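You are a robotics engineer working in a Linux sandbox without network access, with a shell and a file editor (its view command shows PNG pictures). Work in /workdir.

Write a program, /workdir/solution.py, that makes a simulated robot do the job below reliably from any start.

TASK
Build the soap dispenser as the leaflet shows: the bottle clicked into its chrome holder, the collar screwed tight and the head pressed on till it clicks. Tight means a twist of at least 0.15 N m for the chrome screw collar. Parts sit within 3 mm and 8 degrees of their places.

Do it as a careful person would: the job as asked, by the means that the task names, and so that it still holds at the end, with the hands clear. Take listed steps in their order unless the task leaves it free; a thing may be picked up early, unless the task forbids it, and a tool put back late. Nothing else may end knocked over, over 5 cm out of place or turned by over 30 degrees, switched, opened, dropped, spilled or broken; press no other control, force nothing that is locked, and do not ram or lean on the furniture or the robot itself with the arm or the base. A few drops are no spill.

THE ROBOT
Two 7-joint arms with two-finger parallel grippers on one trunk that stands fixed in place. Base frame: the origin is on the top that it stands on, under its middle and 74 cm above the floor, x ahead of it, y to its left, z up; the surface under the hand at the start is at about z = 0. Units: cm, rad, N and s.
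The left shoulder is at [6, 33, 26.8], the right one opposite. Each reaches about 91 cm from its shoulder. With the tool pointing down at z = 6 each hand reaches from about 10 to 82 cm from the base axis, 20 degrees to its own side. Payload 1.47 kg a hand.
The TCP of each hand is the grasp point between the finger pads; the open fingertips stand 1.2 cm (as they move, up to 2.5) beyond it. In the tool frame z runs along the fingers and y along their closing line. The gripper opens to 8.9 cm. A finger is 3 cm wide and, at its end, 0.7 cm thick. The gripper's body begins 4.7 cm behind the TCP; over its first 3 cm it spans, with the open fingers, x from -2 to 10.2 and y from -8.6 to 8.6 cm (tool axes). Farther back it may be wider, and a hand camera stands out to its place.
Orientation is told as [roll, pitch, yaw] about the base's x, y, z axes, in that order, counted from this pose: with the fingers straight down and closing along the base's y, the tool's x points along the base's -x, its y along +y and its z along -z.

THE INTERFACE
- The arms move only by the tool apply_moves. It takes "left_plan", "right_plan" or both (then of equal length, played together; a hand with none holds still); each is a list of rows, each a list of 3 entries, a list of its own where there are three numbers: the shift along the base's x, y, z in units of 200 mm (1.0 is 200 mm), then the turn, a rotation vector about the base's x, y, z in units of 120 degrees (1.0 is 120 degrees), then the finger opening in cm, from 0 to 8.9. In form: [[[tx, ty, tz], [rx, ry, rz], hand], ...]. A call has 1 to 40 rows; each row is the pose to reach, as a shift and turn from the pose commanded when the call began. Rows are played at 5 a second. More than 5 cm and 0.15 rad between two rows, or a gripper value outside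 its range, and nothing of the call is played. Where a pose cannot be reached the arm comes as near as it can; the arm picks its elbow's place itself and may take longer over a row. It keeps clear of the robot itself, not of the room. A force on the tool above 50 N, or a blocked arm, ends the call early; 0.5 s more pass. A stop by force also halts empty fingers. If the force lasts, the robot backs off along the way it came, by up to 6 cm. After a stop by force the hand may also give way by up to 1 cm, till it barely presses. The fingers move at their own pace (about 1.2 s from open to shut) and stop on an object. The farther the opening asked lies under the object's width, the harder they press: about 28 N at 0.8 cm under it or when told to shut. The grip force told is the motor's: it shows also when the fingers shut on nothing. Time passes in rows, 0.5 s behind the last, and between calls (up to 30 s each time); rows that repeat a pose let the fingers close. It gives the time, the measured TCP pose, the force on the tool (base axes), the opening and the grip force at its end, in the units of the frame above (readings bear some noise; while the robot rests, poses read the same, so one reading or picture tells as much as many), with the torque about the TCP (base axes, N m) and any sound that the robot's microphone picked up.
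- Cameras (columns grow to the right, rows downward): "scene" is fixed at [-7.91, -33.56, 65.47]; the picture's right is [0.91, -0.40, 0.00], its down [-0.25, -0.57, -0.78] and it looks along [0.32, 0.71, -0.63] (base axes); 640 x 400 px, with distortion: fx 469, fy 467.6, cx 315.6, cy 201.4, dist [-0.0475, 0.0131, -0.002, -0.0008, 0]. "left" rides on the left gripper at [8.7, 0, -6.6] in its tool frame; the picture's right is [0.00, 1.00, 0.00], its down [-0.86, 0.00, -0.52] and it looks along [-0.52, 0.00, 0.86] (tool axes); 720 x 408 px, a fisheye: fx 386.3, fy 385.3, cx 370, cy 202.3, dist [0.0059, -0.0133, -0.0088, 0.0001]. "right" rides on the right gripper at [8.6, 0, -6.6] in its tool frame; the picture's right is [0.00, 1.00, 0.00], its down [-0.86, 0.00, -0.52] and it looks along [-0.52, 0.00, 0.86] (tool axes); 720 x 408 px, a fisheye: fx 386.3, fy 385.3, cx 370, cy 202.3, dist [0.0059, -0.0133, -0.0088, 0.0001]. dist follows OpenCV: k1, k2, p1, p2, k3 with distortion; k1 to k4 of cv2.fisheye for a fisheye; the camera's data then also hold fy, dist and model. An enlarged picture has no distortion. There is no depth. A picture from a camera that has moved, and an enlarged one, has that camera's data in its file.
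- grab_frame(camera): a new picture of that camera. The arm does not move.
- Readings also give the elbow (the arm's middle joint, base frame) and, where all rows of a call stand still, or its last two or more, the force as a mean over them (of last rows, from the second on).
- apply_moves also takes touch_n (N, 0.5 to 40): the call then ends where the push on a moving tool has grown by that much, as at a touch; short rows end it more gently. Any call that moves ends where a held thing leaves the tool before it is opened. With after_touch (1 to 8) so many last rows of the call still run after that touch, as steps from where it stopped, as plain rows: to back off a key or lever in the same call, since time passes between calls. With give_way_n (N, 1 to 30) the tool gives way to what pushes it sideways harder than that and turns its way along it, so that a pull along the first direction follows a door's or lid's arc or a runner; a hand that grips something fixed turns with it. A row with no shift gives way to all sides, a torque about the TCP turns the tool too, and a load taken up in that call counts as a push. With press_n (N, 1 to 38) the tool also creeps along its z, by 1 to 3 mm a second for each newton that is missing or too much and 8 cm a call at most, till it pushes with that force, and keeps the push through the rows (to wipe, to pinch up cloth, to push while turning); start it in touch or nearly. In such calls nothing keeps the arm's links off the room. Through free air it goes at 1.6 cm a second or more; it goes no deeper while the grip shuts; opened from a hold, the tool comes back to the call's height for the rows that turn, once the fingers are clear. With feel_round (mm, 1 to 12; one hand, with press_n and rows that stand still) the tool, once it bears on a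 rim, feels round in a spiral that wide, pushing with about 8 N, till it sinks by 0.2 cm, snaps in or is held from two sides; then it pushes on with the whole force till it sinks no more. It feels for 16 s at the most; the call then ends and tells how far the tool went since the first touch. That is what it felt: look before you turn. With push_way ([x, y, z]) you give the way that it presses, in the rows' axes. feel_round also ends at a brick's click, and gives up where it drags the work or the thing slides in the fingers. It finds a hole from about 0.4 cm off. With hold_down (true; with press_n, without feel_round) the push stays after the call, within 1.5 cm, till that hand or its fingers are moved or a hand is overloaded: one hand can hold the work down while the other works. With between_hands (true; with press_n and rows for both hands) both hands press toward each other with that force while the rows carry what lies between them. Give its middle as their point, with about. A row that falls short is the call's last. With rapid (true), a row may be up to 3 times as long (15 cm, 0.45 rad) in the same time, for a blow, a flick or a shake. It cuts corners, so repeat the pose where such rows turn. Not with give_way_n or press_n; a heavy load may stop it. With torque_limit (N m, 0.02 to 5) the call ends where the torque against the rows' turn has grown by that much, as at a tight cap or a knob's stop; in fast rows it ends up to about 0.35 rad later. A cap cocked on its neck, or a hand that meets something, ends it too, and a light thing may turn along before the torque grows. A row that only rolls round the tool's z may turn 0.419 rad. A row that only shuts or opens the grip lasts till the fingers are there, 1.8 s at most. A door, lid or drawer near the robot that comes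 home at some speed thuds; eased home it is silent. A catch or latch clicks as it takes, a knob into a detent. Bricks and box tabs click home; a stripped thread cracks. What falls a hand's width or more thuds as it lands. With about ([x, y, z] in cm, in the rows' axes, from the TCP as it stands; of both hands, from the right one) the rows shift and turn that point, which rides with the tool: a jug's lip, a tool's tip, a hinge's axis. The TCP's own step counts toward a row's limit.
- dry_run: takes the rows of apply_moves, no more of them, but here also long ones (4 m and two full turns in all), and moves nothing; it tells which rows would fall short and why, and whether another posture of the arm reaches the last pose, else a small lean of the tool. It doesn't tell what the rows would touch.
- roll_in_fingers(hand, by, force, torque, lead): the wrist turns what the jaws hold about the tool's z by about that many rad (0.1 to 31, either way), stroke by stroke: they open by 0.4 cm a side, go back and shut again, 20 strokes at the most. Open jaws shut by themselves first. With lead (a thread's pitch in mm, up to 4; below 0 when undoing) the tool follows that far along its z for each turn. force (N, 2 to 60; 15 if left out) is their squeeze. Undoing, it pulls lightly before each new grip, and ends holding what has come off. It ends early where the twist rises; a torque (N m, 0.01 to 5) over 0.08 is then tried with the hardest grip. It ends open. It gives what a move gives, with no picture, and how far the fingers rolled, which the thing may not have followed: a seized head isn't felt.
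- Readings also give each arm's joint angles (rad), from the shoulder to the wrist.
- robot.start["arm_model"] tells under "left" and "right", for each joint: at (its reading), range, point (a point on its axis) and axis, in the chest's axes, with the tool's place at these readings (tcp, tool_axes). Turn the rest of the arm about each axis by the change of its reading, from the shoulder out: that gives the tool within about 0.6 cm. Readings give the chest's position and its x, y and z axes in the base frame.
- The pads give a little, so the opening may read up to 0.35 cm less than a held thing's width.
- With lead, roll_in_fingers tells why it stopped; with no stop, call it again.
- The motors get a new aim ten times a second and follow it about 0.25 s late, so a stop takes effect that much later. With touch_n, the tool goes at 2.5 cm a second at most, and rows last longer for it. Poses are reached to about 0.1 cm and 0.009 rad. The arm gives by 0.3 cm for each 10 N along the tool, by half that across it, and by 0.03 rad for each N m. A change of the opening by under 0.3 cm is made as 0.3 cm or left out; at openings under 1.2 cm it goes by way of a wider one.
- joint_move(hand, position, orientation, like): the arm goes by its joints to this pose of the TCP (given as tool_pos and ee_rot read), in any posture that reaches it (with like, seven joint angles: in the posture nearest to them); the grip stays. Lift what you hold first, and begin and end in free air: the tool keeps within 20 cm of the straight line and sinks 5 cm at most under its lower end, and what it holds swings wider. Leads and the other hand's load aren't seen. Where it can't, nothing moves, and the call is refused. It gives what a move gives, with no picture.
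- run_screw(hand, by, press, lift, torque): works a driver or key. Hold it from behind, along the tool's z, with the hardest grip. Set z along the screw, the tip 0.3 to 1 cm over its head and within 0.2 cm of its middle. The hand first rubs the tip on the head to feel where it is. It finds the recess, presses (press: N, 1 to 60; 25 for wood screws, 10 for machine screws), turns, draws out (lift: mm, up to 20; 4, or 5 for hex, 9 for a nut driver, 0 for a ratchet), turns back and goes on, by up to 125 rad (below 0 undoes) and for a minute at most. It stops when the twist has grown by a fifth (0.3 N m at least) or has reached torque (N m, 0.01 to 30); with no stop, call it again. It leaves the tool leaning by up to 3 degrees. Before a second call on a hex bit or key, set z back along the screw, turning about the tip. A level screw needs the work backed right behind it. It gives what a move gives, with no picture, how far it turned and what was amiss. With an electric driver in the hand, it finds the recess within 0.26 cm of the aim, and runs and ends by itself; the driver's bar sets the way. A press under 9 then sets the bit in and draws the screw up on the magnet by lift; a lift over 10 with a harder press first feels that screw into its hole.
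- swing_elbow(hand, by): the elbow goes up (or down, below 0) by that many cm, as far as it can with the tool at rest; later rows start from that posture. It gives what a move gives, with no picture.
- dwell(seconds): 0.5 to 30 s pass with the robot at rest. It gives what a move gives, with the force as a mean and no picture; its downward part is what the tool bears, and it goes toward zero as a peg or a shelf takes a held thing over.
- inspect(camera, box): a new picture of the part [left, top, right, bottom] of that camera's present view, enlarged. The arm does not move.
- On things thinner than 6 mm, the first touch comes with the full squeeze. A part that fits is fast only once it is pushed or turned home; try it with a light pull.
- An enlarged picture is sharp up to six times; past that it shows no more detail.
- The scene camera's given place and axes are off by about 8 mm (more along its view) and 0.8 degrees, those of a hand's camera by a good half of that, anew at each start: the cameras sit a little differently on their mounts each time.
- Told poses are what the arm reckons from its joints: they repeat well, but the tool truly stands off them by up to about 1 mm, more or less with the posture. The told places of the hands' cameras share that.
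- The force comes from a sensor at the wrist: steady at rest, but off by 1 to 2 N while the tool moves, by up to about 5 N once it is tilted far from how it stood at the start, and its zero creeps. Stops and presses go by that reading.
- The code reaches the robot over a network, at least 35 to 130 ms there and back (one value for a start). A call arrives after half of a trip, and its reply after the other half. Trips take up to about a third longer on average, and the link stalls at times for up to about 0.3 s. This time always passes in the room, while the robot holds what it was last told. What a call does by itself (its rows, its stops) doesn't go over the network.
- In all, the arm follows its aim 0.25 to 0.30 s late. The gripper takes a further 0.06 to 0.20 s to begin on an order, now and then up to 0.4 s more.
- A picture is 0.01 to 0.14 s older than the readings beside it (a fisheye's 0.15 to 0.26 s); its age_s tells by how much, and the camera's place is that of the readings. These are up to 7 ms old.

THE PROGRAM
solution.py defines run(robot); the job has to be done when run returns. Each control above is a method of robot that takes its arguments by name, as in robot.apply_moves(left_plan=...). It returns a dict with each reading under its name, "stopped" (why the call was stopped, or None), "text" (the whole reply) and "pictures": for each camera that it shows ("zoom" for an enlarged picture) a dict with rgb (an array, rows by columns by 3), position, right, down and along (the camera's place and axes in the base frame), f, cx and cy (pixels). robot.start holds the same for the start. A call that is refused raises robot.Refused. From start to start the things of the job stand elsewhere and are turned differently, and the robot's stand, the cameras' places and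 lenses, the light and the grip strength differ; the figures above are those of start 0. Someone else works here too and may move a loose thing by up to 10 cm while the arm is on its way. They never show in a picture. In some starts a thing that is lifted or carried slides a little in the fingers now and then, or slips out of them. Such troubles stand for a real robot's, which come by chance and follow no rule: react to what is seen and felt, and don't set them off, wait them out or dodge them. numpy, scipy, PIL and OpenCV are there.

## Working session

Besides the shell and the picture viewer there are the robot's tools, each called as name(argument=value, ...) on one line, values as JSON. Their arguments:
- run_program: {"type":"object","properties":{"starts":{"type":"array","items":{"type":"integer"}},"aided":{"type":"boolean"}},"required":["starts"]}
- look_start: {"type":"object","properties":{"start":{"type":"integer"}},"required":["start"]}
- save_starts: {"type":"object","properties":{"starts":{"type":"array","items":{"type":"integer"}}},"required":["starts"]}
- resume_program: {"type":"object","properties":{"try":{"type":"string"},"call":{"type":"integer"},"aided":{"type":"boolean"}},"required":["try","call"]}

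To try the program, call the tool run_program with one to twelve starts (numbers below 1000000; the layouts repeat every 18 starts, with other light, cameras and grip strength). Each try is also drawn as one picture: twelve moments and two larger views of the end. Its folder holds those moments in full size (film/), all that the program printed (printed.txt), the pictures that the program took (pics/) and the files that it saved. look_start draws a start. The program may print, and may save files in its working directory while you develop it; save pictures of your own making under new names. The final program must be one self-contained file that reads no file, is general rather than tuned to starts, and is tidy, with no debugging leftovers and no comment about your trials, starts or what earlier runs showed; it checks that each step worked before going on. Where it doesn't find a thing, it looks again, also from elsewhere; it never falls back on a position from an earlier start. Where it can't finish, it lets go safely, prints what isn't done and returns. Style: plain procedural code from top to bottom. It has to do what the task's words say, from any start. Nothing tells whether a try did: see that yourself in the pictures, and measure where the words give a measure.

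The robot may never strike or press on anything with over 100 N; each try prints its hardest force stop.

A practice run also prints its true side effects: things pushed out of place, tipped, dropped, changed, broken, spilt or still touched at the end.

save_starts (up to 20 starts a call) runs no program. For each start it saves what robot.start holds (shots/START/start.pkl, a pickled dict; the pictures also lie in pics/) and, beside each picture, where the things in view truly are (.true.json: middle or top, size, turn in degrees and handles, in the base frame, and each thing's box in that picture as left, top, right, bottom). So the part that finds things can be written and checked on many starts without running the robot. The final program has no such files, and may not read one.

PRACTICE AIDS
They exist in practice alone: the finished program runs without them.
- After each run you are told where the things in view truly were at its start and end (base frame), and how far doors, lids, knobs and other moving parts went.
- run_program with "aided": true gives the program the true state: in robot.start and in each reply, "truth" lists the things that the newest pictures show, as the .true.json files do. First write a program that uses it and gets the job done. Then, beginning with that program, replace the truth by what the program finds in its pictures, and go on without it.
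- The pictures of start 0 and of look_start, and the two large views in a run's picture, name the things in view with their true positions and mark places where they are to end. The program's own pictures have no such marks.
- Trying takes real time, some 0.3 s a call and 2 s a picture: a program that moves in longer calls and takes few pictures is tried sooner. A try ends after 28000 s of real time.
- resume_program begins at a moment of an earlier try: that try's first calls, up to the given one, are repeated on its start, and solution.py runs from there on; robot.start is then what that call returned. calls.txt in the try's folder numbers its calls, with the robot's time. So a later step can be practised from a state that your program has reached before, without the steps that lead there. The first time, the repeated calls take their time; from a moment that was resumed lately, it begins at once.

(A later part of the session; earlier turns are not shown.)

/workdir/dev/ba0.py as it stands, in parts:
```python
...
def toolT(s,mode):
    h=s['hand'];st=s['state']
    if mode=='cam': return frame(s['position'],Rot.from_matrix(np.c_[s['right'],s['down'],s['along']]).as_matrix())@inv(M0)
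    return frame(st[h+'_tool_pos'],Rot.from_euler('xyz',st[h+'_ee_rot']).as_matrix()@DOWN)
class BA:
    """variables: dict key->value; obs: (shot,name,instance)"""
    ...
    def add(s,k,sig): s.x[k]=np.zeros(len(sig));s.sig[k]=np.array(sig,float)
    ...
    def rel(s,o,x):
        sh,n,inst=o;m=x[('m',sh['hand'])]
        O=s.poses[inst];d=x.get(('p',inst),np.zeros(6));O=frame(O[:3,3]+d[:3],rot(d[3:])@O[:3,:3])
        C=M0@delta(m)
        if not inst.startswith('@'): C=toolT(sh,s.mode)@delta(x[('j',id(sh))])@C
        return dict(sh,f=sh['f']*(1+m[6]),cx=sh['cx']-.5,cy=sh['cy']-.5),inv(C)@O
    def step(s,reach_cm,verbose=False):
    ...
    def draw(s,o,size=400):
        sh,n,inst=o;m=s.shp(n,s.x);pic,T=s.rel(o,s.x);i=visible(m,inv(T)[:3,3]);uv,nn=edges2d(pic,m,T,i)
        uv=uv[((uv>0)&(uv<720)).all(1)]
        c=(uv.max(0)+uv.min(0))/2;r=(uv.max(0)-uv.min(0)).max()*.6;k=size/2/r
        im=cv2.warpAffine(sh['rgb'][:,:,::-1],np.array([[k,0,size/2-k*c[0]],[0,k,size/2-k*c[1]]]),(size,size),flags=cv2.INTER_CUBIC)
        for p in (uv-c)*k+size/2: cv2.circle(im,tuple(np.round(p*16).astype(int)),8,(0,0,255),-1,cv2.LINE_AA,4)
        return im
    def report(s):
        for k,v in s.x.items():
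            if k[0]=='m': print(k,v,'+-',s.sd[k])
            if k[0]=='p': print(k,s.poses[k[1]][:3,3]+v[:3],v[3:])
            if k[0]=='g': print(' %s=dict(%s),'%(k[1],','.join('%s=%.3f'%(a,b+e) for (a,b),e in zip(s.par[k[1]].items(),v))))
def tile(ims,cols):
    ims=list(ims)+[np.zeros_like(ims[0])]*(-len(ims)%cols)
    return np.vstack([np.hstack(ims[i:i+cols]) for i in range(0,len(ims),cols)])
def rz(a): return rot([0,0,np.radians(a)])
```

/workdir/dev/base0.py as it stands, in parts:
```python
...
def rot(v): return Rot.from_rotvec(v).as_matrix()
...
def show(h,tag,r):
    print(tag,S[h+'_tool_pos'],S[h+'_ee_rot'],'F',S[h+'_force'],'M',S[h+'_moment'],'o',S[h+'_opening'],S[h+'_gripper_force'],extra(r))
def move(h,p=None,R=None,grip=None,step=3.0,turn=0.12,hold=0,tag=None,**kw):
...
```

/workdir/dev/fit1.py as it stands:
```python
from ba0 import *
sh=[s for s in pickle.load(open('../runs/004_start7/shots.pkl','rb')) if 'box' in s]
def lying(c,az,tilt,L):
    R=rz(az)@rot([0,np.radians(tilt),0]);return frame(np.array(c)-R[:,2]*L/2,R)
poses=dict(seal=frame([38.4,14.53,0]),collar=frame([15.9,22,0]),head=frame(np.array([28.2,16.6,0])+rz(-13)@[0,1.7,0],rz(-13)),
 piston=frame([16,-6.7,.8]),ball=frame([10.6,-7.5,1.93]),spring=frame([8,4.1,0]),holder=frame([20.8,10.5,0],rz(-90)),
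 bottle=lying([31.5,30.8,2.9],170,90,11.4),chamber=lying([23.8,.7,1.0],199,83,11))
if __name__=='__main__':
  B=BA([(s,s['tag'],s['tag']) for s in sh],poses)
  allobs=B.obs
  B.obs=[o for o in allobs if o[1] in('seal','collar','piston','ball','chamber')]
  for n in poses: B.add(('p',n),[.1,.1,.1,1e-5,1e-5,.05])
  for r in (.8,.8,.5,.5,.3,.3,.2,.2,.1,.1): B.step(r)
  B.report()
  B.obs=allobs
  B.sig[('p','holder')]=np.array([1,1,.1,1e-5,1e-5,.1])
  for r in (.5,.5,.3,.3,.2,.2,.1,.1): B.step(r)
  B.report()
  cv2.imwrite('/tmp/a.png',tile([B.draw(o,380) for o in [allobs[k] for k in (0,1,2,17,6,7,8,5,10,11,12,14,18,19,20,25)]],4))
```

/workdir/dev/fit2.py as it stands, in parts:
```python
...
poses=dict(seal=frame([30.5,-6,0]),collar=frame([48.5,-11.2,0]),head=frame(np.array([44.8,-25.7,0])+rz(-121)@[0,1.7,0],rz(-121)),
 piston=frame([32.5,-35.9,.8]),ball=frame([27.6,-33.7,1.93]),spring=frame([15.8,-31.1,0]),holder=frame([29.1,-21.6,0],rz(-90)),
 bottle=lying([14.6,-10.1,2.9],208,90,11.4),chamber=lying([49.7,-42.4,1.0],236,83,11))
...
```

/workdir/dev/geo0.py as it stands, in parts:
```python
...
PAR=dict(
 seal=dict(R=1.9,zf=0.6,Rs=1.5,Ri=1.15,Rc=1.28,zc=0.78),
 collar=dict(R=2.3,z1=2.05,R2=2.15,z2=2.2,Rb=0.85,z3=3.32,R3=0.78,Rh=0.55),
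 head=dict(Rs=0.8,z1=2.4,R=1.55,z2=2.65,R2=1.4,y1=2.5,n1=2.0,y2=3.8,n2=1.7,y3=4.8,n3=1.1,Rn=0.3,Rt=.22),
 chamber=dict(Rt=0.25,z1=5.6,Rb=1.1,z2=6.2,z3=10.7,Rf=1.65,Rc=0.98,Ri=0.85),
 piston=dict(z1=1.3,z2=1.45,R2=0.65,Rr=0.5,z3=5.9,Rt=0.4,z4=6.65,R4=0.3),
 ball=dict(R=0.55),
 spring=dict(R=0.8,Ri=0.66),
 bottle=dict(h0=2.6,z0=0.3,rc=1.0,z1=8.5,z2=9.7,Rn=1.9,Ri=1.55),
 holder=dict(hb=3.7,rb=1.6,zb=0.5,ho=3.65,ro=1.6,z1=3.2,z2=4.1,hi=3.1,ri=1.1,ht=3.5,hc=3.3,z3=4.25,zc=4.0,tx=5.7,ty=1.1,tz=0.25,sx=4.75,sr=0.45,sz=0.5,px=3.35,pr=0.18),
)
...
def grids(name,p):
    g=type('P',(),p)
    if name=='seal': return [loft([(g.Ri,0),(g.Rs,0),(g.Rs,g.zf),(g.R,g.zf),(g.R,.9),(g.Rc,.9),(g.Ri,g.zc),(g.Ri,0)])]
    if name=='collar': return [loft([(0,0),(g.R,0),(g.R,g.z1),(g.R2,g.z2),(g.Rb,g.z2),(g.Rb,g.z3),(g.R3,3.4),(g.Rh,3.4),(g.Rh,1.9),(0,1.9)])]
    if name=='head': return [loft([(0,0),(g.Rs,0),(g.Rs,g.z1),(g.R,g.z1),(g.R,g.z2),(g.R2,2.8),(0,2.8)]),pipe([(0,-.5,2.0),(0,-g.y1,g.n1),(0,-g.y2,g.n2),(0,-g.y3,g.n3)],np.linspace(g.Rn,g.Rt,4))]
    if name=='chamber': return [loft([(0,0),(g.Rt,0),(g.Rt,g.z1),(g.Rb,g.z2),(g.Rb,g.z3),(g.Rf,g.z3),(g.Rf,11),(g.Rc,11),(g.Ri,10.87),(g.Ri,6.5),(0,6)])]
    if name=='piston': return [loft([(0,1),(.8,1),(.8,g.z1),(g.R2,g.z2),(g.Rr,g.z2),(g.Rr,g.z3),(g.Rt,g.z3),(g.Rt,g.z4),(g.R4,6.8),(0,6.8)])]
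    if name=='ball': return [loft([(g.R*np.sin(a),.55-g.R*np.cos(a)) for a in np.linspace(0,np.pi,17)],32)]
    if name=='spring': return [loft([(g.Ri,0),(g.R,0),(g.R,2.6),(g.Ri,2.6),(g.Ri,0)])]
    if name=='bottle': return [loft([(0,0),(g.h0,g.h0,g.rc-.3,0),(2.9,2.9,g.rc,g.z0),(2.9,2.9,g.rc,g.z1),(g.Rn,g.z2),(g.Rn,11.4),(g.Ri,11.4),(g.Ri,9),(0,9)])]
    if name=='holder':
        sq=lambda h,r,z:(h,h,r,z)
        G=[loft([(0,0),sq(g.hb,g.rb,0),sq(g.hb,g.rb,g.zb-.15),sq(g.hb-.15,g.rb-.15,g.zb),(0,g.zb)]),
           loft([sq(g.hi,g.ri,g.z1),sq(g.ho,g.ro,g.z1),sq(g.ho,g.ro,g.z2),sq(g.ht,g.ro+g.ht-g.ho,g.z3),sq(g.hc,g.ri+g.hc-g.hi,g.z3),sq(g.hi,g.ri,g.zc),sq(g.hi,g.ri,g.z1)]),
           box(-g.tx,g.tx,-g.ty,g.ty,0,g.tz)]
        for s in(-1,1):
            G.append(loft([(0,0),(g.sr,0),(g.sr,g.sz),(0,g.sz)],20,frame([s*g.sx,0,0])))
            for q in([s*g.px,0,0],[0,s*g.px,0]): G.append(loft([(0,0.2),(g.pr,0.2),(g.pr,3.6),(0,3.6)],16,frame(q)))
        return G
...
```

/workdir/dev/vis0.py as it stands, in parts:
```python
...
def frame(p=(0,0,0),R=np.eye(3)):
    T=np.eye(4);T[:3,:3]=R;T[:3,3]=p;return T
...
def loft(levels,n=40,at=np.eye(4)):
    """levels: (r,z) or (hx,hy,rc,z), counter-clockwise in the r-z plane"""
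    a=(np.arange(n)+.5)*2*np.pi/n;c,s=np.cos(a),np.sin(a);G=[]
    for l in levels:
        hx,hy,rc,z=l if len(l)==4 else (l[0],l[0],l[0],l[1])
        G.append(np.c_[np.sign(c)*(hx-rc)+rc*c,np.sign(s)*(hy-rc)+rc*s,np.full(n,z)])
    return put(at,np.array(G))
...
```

View /tmp/a.png

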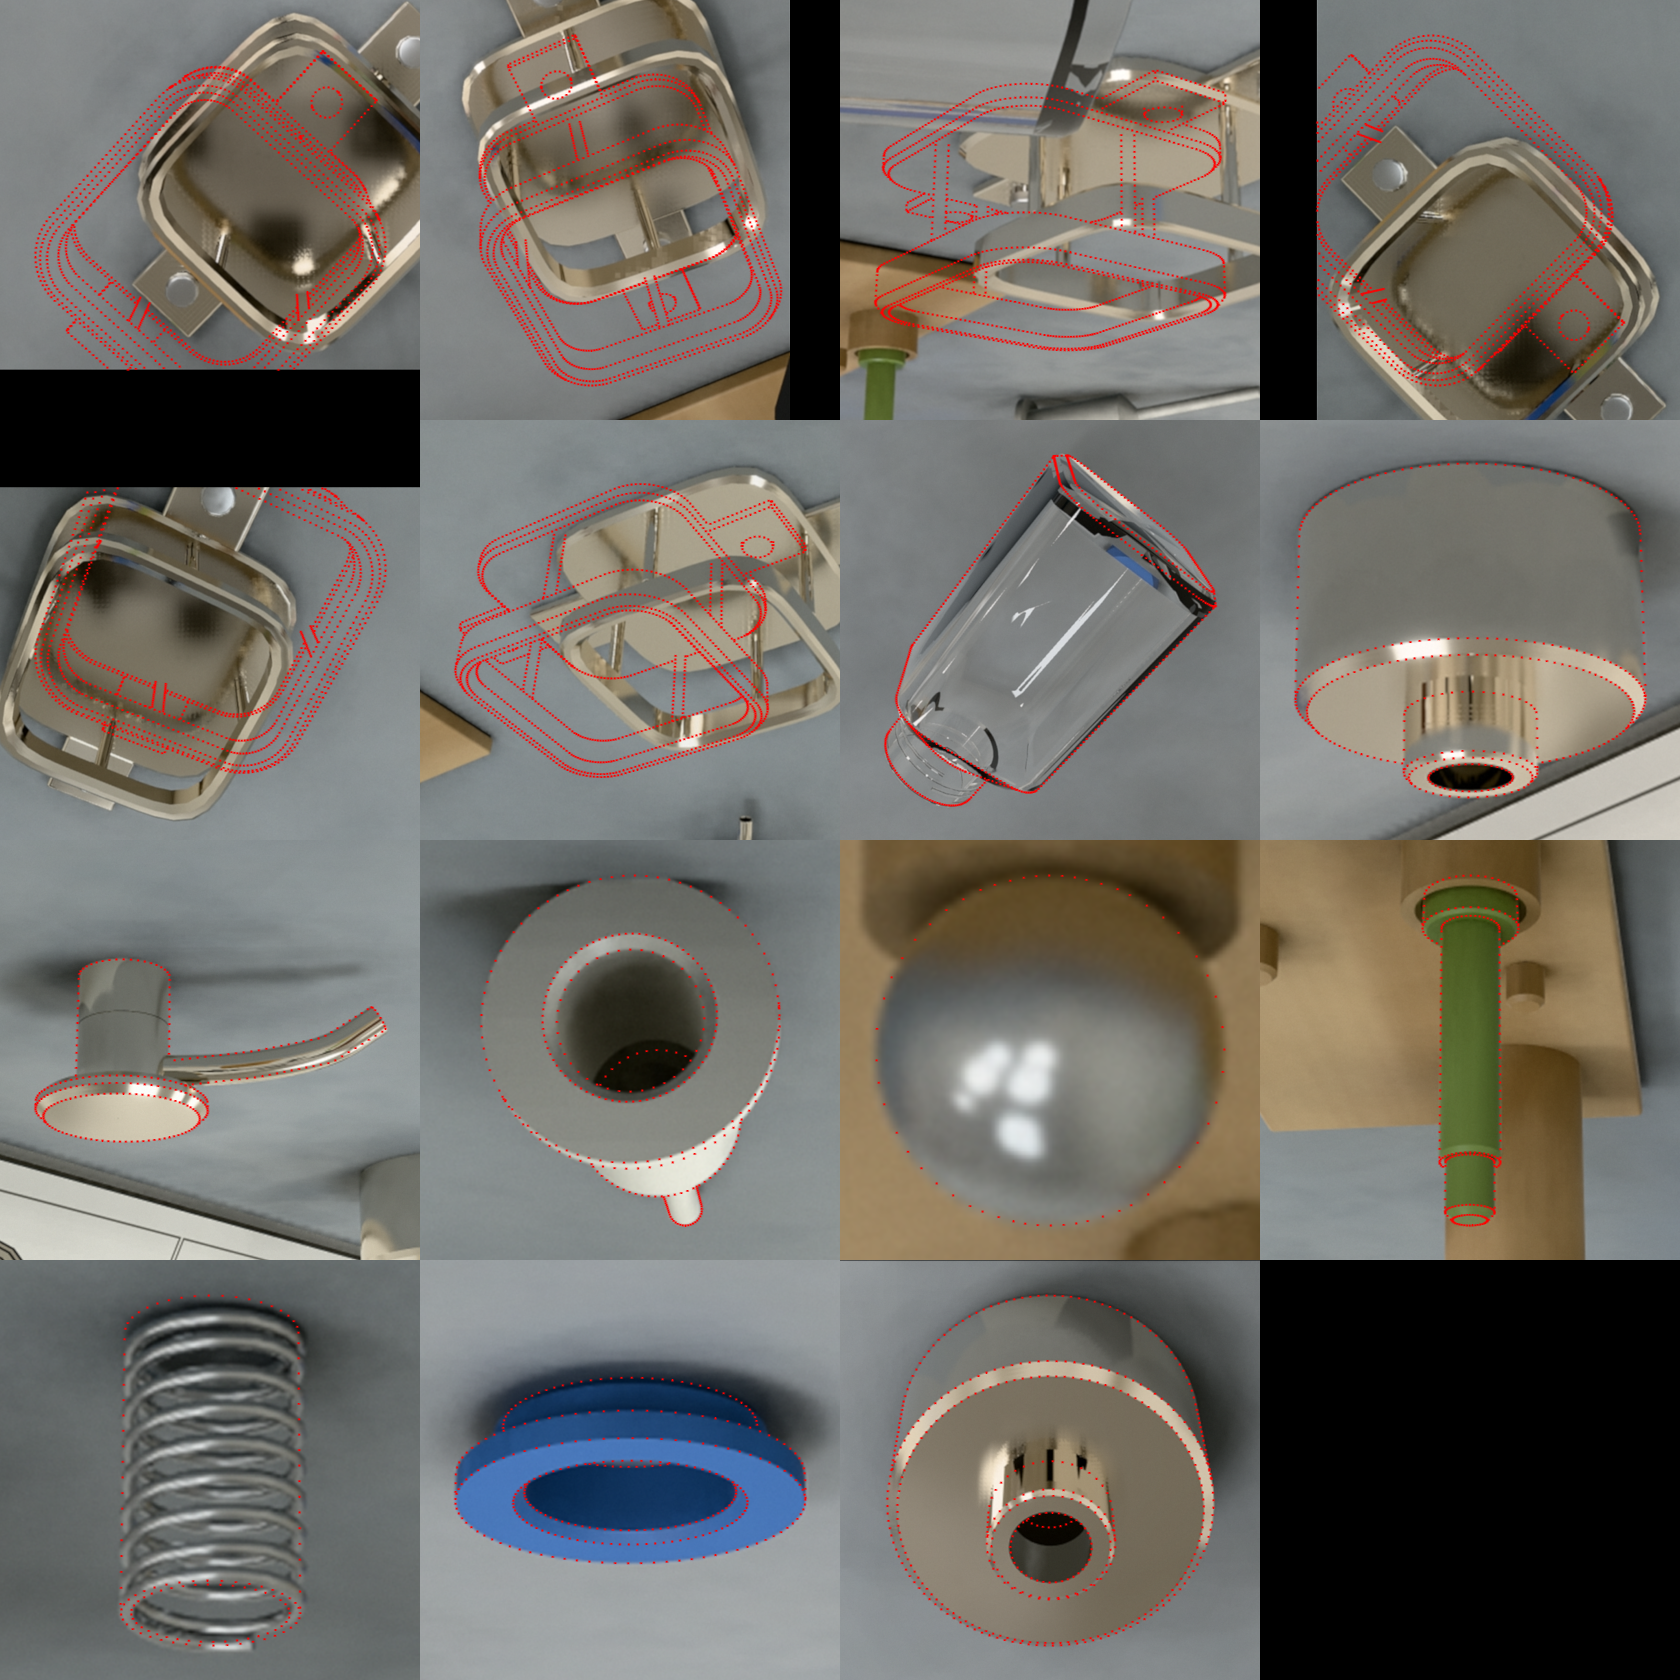

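View /tmp/b.png

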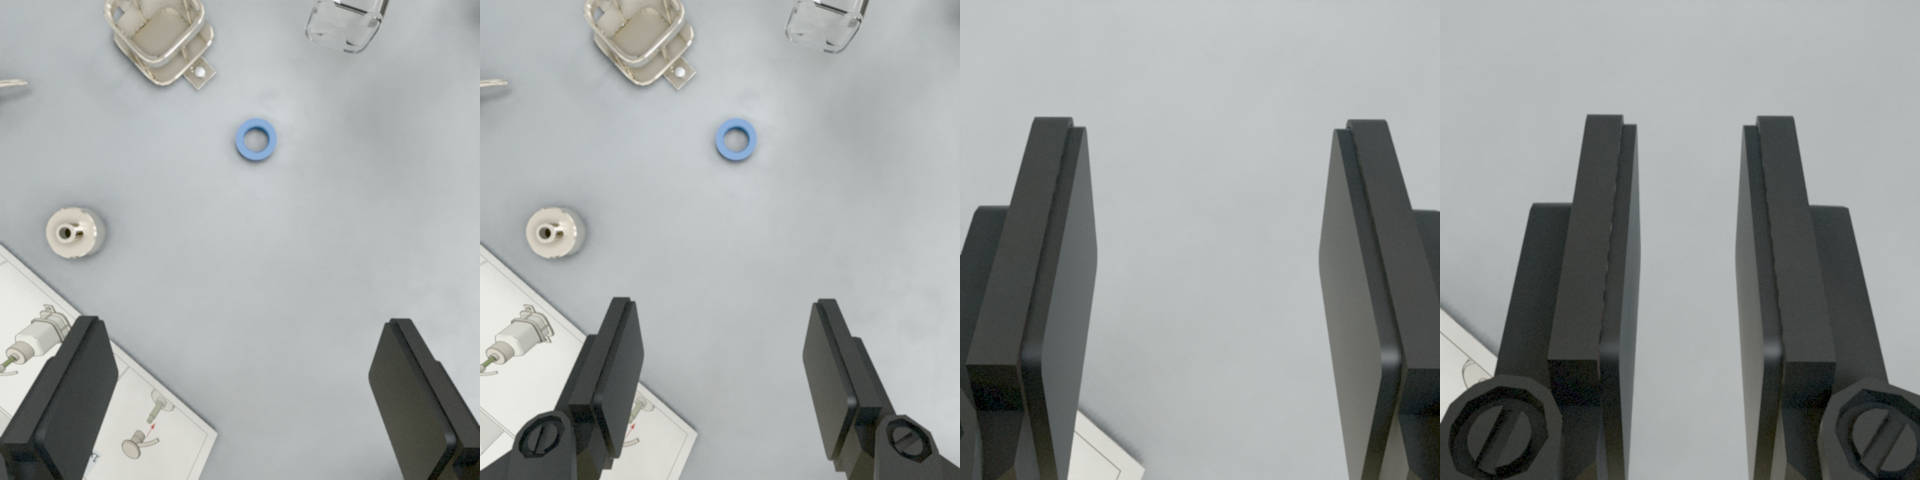

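```bash
cd /workdir/dev; python3 - <<'EOF'
import re
s=open('geo0.py').read()
s=s.replace(" seal=dict(R=1.9,zf=0.6,Rs=1.5,"," seal=dict(R=1.9,zf=0.6,Rs=1.4,").replace("z1=2.05,R2=2.15,z2=2.2","z1=2.37,R2=2.13,z2=2.53").replace("collar=dict(R=2.3","collar=dict(R=2.28")
s=s.replace("head=dict(Rs=0.8,z1=2.4,R=1.55,z2=2.65,R2=1.4,y1=2.5,n1=2.0,y2=3.8,n2=1.7,y3=4.8,n3=1.1,Rn=0.3,Rt=.22)","head=dict(Rs=0.85,z1=2.5,R=1.56,z2=2.65,R2=1.42,y1=2.5,n1=1.85,y2=3.8,n2=1.63,y3=4.73,n3=1.06,Rn=0.25,Rt=.25)")
s=s.replace("piston=dict(z1=1.3,z2=1.45,R2=0.65,Rr=0.5,z3=5.9,","piston=dict(z1=1.6,z2=1.7,R2=0.72,Rr=0.49,z3=5.8,").replace("rc=1.0,z1=8.5,z2=9.7","rc=1.3,z1=8.6,z2=9.7").replace("z2=6.2,z3=10.7,Rf=1.65,Rc=0.98","z2=6.3,z3=10.7,Rf=1.7,Rc=1.0")
s=s.replace("tx=5.7,ty=1.1,tz=0.25,sx=4.75,sr=0.45,sz=0.5,px=3.35,pr=0.18),","tx=6.0,ty=1.2,tz=0.25,sx=5.0,sr=0.5,sz=0.5,px=3.45,pr=0.18),\n fingers=dict(gap=0.0,px=1.4,pt=0.2,bx=1.5,bt=0.7,tip=0.0,ptip=0.1,rc=0.3,prc=0.3,len=4.0),")
s=s.replace("hb=3.7,rb=1.6","hb=3.85,rb=2.0").replace("ho=3.65,ro=1.6","ho=3.75,ro=2.0").replace("ri=1.1","ri=1.4")
s=s.replace("    if name=='holder':","""    if name.startswith('fingers'):
        o=float(name[7:]);tip=np.interp(o,[0,1.5,3.5,6,8.9],[2.45,2.5,2.4,2.05,1.2])+g.tip;G=[]
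        for s in(-1,1):
            at=frame([0,s*(o/2+g.gap),tip-g.len/2],rot([-s*np.pi/2,0,0]));L=g.len/2
            G.append(loft([(0,0),(g.px,L-g.ptip,g.prc,0),(g.px,L-g.ptip,g.prc,g.pt),(g.bx,L,g.rc,g.pt),(g.bx,L,g.rc,g.bt),(0,g.bt)],24,at))
        return G
    if name=='holder':""")
open('geo0.py','w').write(s)
EOF
cat > fit3.py <<'EOF'
from ba0 import *
from fit2 import sh,poses
poses['holder']=frame([28.3,-19.0,0],rz(-90))
B=BA([(s,s['tag'],s['tag']) for s in sh if s['tag'] in poses]+[(s,'fingers%.2f'%s['state'][s['hand']+'_opening'],'@') for s in sh if s['tag']=='fingers']+[(s,n,n) for s in sh if s['tag']=='fingers' and s['state'][s['hand']+'_opening']>8 for n in ('seal','collar')]+[(s,n,n) for s in sh if s['tag']=='top' and s['f']>300 for n in ('seal','head','holder')]+[(s,'seal','seal') for s in sh if s['tag']=='small'],poses,sys.argv[1])
poses['@']=np.eye(4)
allobs=B.obs;small=[o for o in allobs if o[0]['tag']=='small'];fing=[o for o in allobs if o[2]=='@']
allobs=[o for o in allobs if o[0]['tag']!='small' and o[2]!='@']
for o in fing: B.par[o[1]]=dict(PAR['fingers'])
B.obs=[o for o in allobs if o[1] in('seal',)]
for n in poses:
    if n!='@': B.add(('p',n),[.15,.15,.1,1e-5,1e-5,.05])
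for r in (.8,.8,.5,.5,.3,.3,.2,.2,.1,.1,.05,.05): B.step(r)
B.obs=allobs
B.sig[('p','holder')]=np.array([1,1,.03,1e-5,1e-5,.1])
for r in (.5,.5,.5,.3,.3,.3,.2,.2,.1,.1): B.step(r)
for n in poses:
    if n!='@': B.add(('g',n),[.001 if (n,k) in(('seal','R'),('chamber','Rf'),('ball','R')) else .15 for k in PAR[n]])
for r in (.2,.2,.2,.15,.15,.15,.1,.1,.1,.07,.07,.05,.05,.03,.03): B.step(r)
B.obs=allobs+fing
for o in fing: B.add(('g',o[1]),[.1,.03,.03,.003,.03,.15,.05,.05,.05,.2])
for r in (.15,.15,.1,.1,.07,.07,.05,.05,.03,.03): B.step(r)
B.report()
print('jitter',np.std([v for k,v in B.x.items() if k[0]=='j'],0))
sel=[o for o in allobs if o[1]=='holder'][:6]+fing[5:8]
cv2.imwrite('/tmp/a.png',tile([B.draw(o,520) for o in sel],3))
B.obs=B.obs+small
for r in (.1,.05,.03,.03): B.step(r)
for o in small:
    pic,T=B.rel(o,B.x);print(o[0]['state']['right_tool_pos'],o[0]['position'],o[0]['along'],'seal in cam',o[0]['along']*T[2,3]+o[0]['right']*T[0,3]+o[0]['down']*T[1,3],o[0]['state']['right_joint angles'])
EOF
python3 fit3.py tool | grep -E "jitter|'m'|'p', 'seal"; python3 fit3.py cam
```

```text
('m', 'left') [-0.085   0.3079 -0.0814 -0.0018  0.0001  0.001  -0.0037] +- [0.0045 0.0124 0.0296 0.0005 0.0003 0.0005 0.0012]
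('m', 'right') [-0.1136 -0.4494  0.0904 -0.0101 -0.0038 -0.0055 -0.0035] +- [0.0039 0.0125 0.0281 0.0004 0.0003 0.0004 0.001 ]
('p', 'seal') [30.5053 -6.0097  0.0124] [-0.     -0.     -0.0017]
jitter [0.0196 0.0184 0.0106 0.0004 0.0005 0.0002]
('m', 'left') [-0.0769  0.3156 -0.0861 -0.0007 -0.0008  0.0008 -0.0034] +- [0.0045 0.0123 0.0296 0.0005 0.0003 0.0005 0.0012]
('m', 'right') [-0.1172 -0.4547  0.1084 -0.0106 -0.0036 -0.0058 -0.0061] +- [0.0039 0.0125 0.0282 0.0004 0.0003 0.0004 0.001 ]
('p', 'seal') [30.4446 -5.9484  0.0306] [-0.      0.     -0.0005]
('p', 'collar') [ 48.4608 -11.2019   0.0378] [-0.     -0.      0.0072]
('p', 'head') [ 46.1753 -26.5318  -0.0089] [-0.      0.     -0.0108]
('p', 'piston') [ 32.4488 -35.9044   0.8038] [ 0.      0.     -0.0081]
('p', 'ball') [ 27.5566 -33.6775   1.9032] [-0.     -0.      0.0005]
('p', 'spring') [ 15.71   -31.018   -0.1059] [-0.     -0.      0.0045]
('p', 'holder') [ 28.4377 -18.9507  -0.0032] [ 0.     -0.      0.0144]
('p', 'bottle') [19.5468 -7.3253  2.8607] [ 0.     -0.      0.0104]
('p', 'chamber') [ 52.6819 -37.861    0.2694] [-0.      0.     -0.0044]
 seal=dict(R=1.902,zf=0.589,Rs=1.390,Ri=1.155,Rc=1.276,zc=0.773),
 collar=dict(R=2.278,z1=2.371,R2=2.129,z2=2.530,Rb=0.861,z3=3.324,R3=0.800,Rh=0.545),
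 head=dict(Rs=0.845,z1=2.516,R=1.566,z2=2.653,R2=1.421,y1=2.480,n1=1.834,y2=3.788,n2=1.614,y3=4.709,n3=1.070,Rn=0.253,Rt=0.192),
 piston=dict(z1=1.634,z2=1.649,R2=0.818,Rr=0.492,z3=5.781,Rt=0.398,z4=6.671,R4=0.282),
 ball=dict(R=0.550),
 spring=dict(R=0.682,Ri=0.665),
 holder=dict(hb=3.802,rb=1.903,zb=0.538,ho=3.665,ro=1.884,z1=3.099,z2=4.179,hi=3.127,ri=1.428,ht=3.388,hc=3.272,z3=4.266,zc=3.838,tx=5.875,ty=1.177,tz=0.229,sx=4.884,sr=0.434,sz=0.495,px=3.504,pr=0.228),
 bottle=dict(h0=2.578,z0=0.224,rc=1.380,z1=8.543,z2=9.655,Rn=1.828,Ri=1.550),
 chamber=dict(Rt=0.263,z1=5.676,Rb=1.108,z2=6.317,z3=10.684,Rf=1.700,Rc=0.999,Ri=0.849),
 fingers8.87=dict(gap=0.010,px=1.427,pt=0.233,bx=1.502,bt=0.741,tip=0.106,ptip=0.187,rc=0.334,prc=0.269,len=4.064),
 fingers6.00=dict(gap=0.003,px=1.449,pt=0.223,bx=1.501,bt=0.726,tip=0.089,ptip=0.119,rc=0.253,prc=0.289,len=3.931),
 fingers3.48=dict(gap=0.011,px=1.461,pt=0.216,bx=1.501,bt=0.720,tip=0.104,ptip=0.117,rc=0.243,prc=0.303,len=3.942),
 fingers1.48=dict(gap=0.012,px=1.440,pt=0.200,bx=1.500,bt=0.709,tip=0.063,ptip=0.087,rc=0.243,prc=0.296,len=3.914),
 fingers0.00=dict(gap=-0.108,px=1.409,pt=0.216,bx=1.500,bt=0.718,tip=0.064,ptip=0.096,rc=0.287,prc=0.295,len=4.117),
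jitter [0.0167 0.0198 0.0141 0.0005 0.0005 0.0002]
[30.51, -6.06, 8.51] [ 24.46 -12.14  15.12] [ 0.3566  0.3652 -0.8599] seal in cam [  5.9635   6.4755 -14.9647] [-0.644, -0.829, 1.468, 2.52, 1.009, 1.044, 2.436]
[30.51, -6.05, 8.51] [ 24.46 -12.14  15.13] [ 0.3565  0.3653 -0.8599] seal in cam [  5.9644   6.4729 -14.9714] [-0.644, -0.829, 1.468, 2.52, 1.009, 1.044, 2.436]
[30.6, -6.11, 8.47] [ 24.53 -12.23  15.14] [ 0.3565  0.3656 -0.8598] seal in cam [  5.8919   6.5473 -14.9667] [-0.646, -0.829, 1.468, 2.52, 1.009, 1.044, 2.433]
[30.6, -6.11, 8.48] [ 24.53 -12.23  15.14] [ 0.3566  0.3656 -0.8598] seal in cam [  5.8939   6.5465 -14.9757] [-0.646, -0.829, 1.468, 2.52, 1.009, 1.044, 2.433]
[30.6, -6.11, 8.48] [ 24.53 -12.23  15.14] [ 0.3566  0.3656 -0.8598] seal in cam [  5.8935   6.5456 -14.9761] [-0.646, -0.829, 1.468, 2.52, 1.009, 1.044, 2.433]
[30.6, -6.11, 8.47] [ 24.53 -12.23  15.14] [ 0.3566  0.3656 -0.8598] seal in cam [  5.8916   6.5467 -14.9682] [-0.646, -0.829, 1.468, 2.52, 1.009, 1.044, 2.433]
[30.65, -6.02, 8.5] [ 24.61 -12.13  15.11] [ 0.3563  0.3652 -0.86  ] seal in cam [  5.8233   6.4683 -14.9556] [-0.651, -0.827, 1.471, 2.517, 1.009, 1.044, 2.435]
[30.65, -6.02, 8.5] [ 24.61 -12.13  15.11] [ 0.3564  0.3653 -0.8599] seal in cam [  5.8236   6.4578 -14.9547] [-0.649, -0.827, 1.471, 2.517, 1.009, 1.044, 2.435]
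[30.62, -6.12, 8.48] [ 24.54 -12.23  15.12] [ 0.3565  0.3653 -0.8599] seal in cam [  5.8854   6.5481 -14.9507] [-0.646, -0.829, 1.468, 2.52, 1.009, 1.044, 2.433]
[30.62, -6.11, 8.48] [ 24.55 -12.22  15.12] [ 0.3564  0.3653 -0.86  ] seal in cam [  5.8882   6.5369 -14.962 ] [-0.646, -0.829, 1.47, 2.52, 1.009, 1.044, 2.433]
```

View /tmp/a.png

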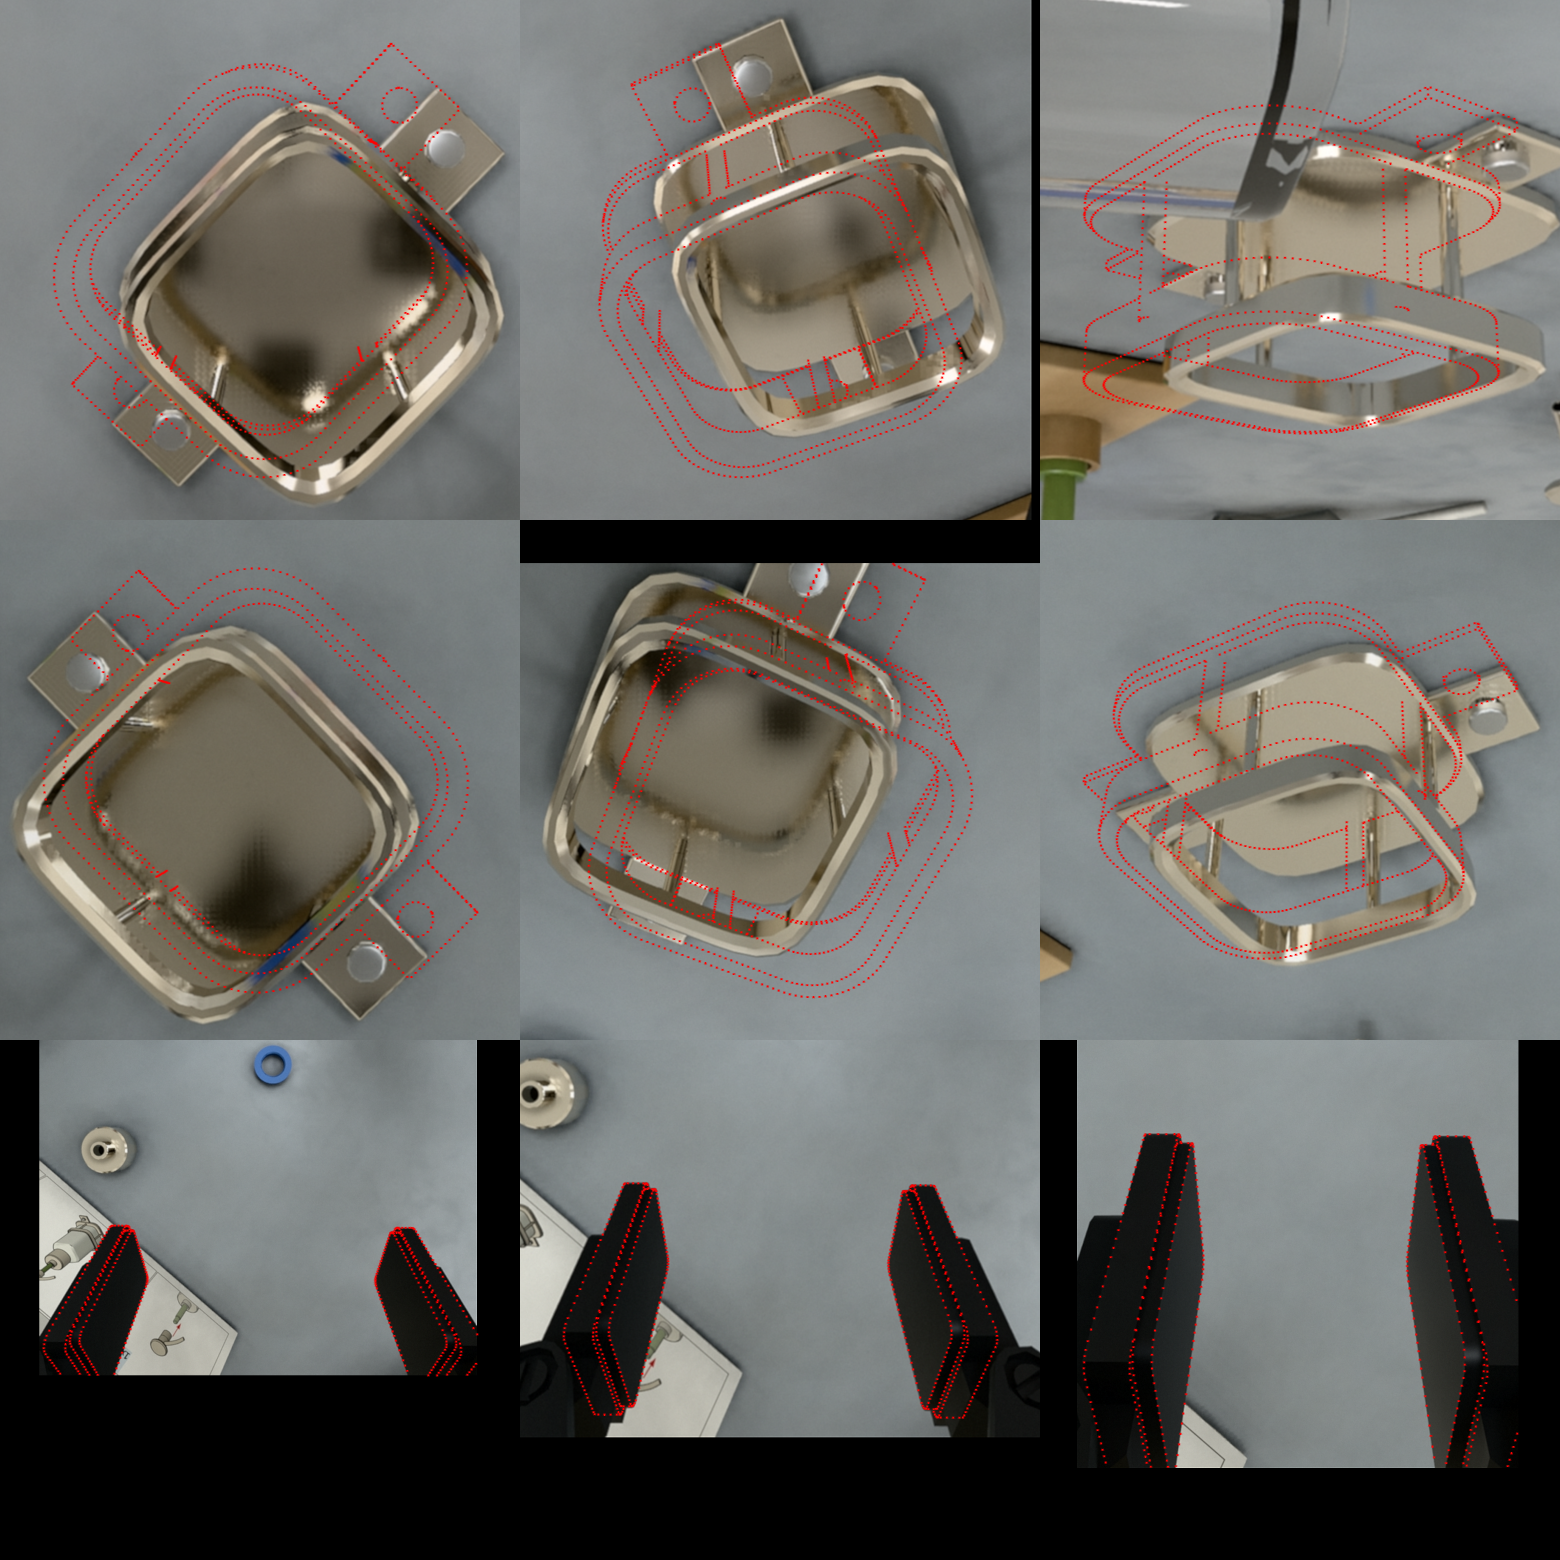

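```bash
cd /workdir/dev; sed -i 's/frame(\[28.3,-19.0,0\],rz(-90))/frame([29.6,-19.0,0],rz(-89.5))/; s/^sel=.*/sel=[[o for o in allobs if o[1]=="holder"][k] for k in (0,1,2,5)]/; s/520) for o in sel\],3/640) for o in sel],2/; /^B.obs=B.obs+small/,$d' fit3.py; python3 fit3.py tool | grep -v fingers
```

```text
('m', 'left') [-0.0801  0.3065 -0.1051 -0.0013 -0.0004  0.0009 -0.0015] +- [0.0043 0.012  0.0284 0.0005 0.0003 0.0005 0.0011]
('m', 'right') [-0.1141 -0.4558  0.0813 -0.0101 -0.0038 -0.0055 -0.0028] +- [0.0038 0.0122 0.0269 0.0004 0.0003 0.0004 0.0009]
('p', 'seal') [30.5043 -6.0115 -0.0049] [-0.     -0.     -0.0032]
('p', 'collar') [ 48.5065 -11.2929   0.0092] [-0.     -0.      0.0028]
('p', 'head') [ 46.2452 -26.589    0.0082] [-0.     -0.     -0.0122]
('p', 'piston') [ 32.5314 -35.9452   0.7775] [ 0.     -0.     -0.0095]
('p', 'ball') [ 27.6185 -33.6957   1.8911] [-0.     -0.      0.0011]
('p', 'spring') [ 15.7793 -31.0855  -0.1433] [-0.      0.      0.0001]
('p', 'holder') [ 29.9574 -18.9958   0.0174] [ 0.     -0.     -0.0096]
('p', 'bottle') [19.5647 -7.3621  2.7742] [ 0.     -0.      0.0117]
('p', 'chamber') [ 52.772  -37.9069   0.2797] [-0.      0.     -0.0048]
 seal=dict(R=1.901,zf=0.590,Rs=1.388,Ri=1.155,Rc=1.275,zc=0.773),
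 collar=dict(R=2.274,z1=2.369,R2=2.126,z2=2.531,Rb=0.861,z3=3.324,R3=0.798,Rh=0.545),
 head=dict(Rs=0.844,z1=2.516,R=1.563,z2=2.652,R2=1.419,y1=2.485,n1=1.831,y2=3.774,n2=1.608,y3=4.710,n3=1.075,Rn=0.258,Rt=0.182),
 piston=dict(z1=1.638,z2=1.652,R2=0.817,Rr=0.491,z3=5.782,Rt=0.398,z4=6.673,R4=0.281),
 ball=dict(R=0.550),
 spring=dict(R=0.680,Ri=0.678),
 holder=dict(hb=3.799,rb=1.867,zb=0.302,ho=3.651,ro=1.918,z1=3.057,z2=4.038,hi=3.113,ri=1.372,ht=3.500,hc=3.396,z3=3.967,zc=3.855,tx=5.862,ty=1.191,tz=0.138,sx=4.911,sr=0.470,sz=0.355,px=3.288,pr=0.098),
 bottle=dict(h0=2.589,z0=0.232,rc=1.388,z1=8.532,z2=9.652,Rn=1.807,Ri=1.550),
 chamber=dict(Rt=0.264,z1=5.686,Rb=1.107,z2=6.328,z3=10.686,Rf=1.700,Rc=0.998,Ri=0.848),
jitter [0.0208 0.0193 0.0113 0.0004 0.0005 0.0002]
```

View /tmp/a.png

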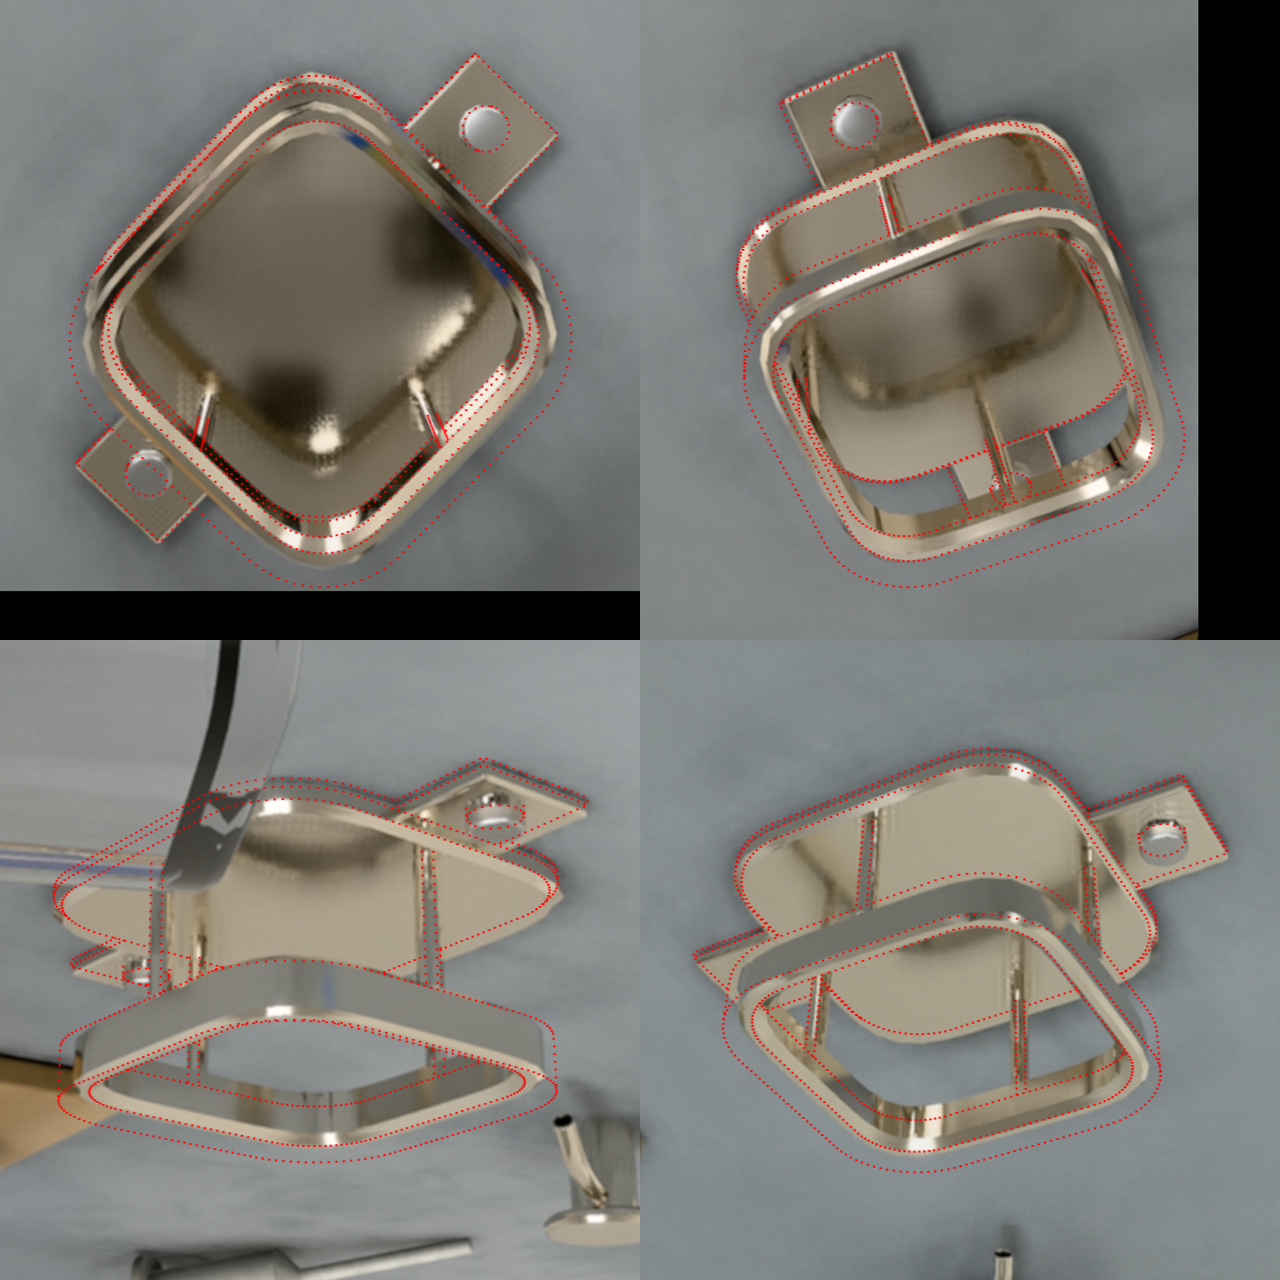

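```bash
cd /workdir/dev; python3 - <<'EOF'
import re
s=open('geo0.py').read()
s=re.sub(r" holder=dict\(.*\),"," holder=dict(hb=3.78,rb=1.9,zb=0.45,ho=3.5,ro=1.8,z1=3.05,z2=3.85,hi=3.0,ri=1.3,ht=3.36,hc=3.18,z3=4.0,zc=3.8,tx=5.85,ty=1.17,tz=0.25,sx=4.9,sr=0.45,sz=0.52,px=3.27,pr=0.17),",s)
open('geo0.py','w').write(s)
EOF
sed -i 's/frame(\[29.6,-19.0,0\],rz(-89.5))/frame([30,-19.0,0],rz(-90))/; s/\[1,1,.03,1e-5/[.05,.05,.03,1e-5/; s/(.2,.2,.2,.15,.15,.15,.1,.1,.1,.07,.07,.05,.05,.03,.03)/(.1,.1,.1,.1,.07,.07,.07,.07,.05,.05,.05,.05,.03,.03)/; s/for k in (0,1,2,5)/for k in (1,5)/; s/640) for/760) for/' fit3.py;  python3 fit3.py tool | grep -E "holder|'m'"
```

```text
('m', 'left') [-0.0806  0.3182 -0.1335 -0.0018 -0.0003  0.0013 -0.0017] +- [0.0043 0.0114 0.0274 0.0005 0.0003 0.0005 0.0011]
('m', 'right') [-0.1169 -0.4419  0.0457 -0.0102 -0.0036 -0.0058 -0.0024] +- [0.0037 0.0116 0.026  0.0004 0.0003 0.0004 0.0009]
('p', 'holder') [ 30.0128 -19.0139  -0.0237] [ 0.     -0.     -0.0011]
 holder=dict(hb=3.792,rb=1.834,zb=0.569,ho=3.393,ro=1.640,z1=2.907,z2=3.756,hi=2.938,ri=1.343,ht=3.286,hc=3.140,z3=3.876,zc=3.683,tx=5.801,ty=1.186,tz=0.331,sx=4.894,sr=0.484,sz=0.623,px=3.192,pr=0.190),
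```

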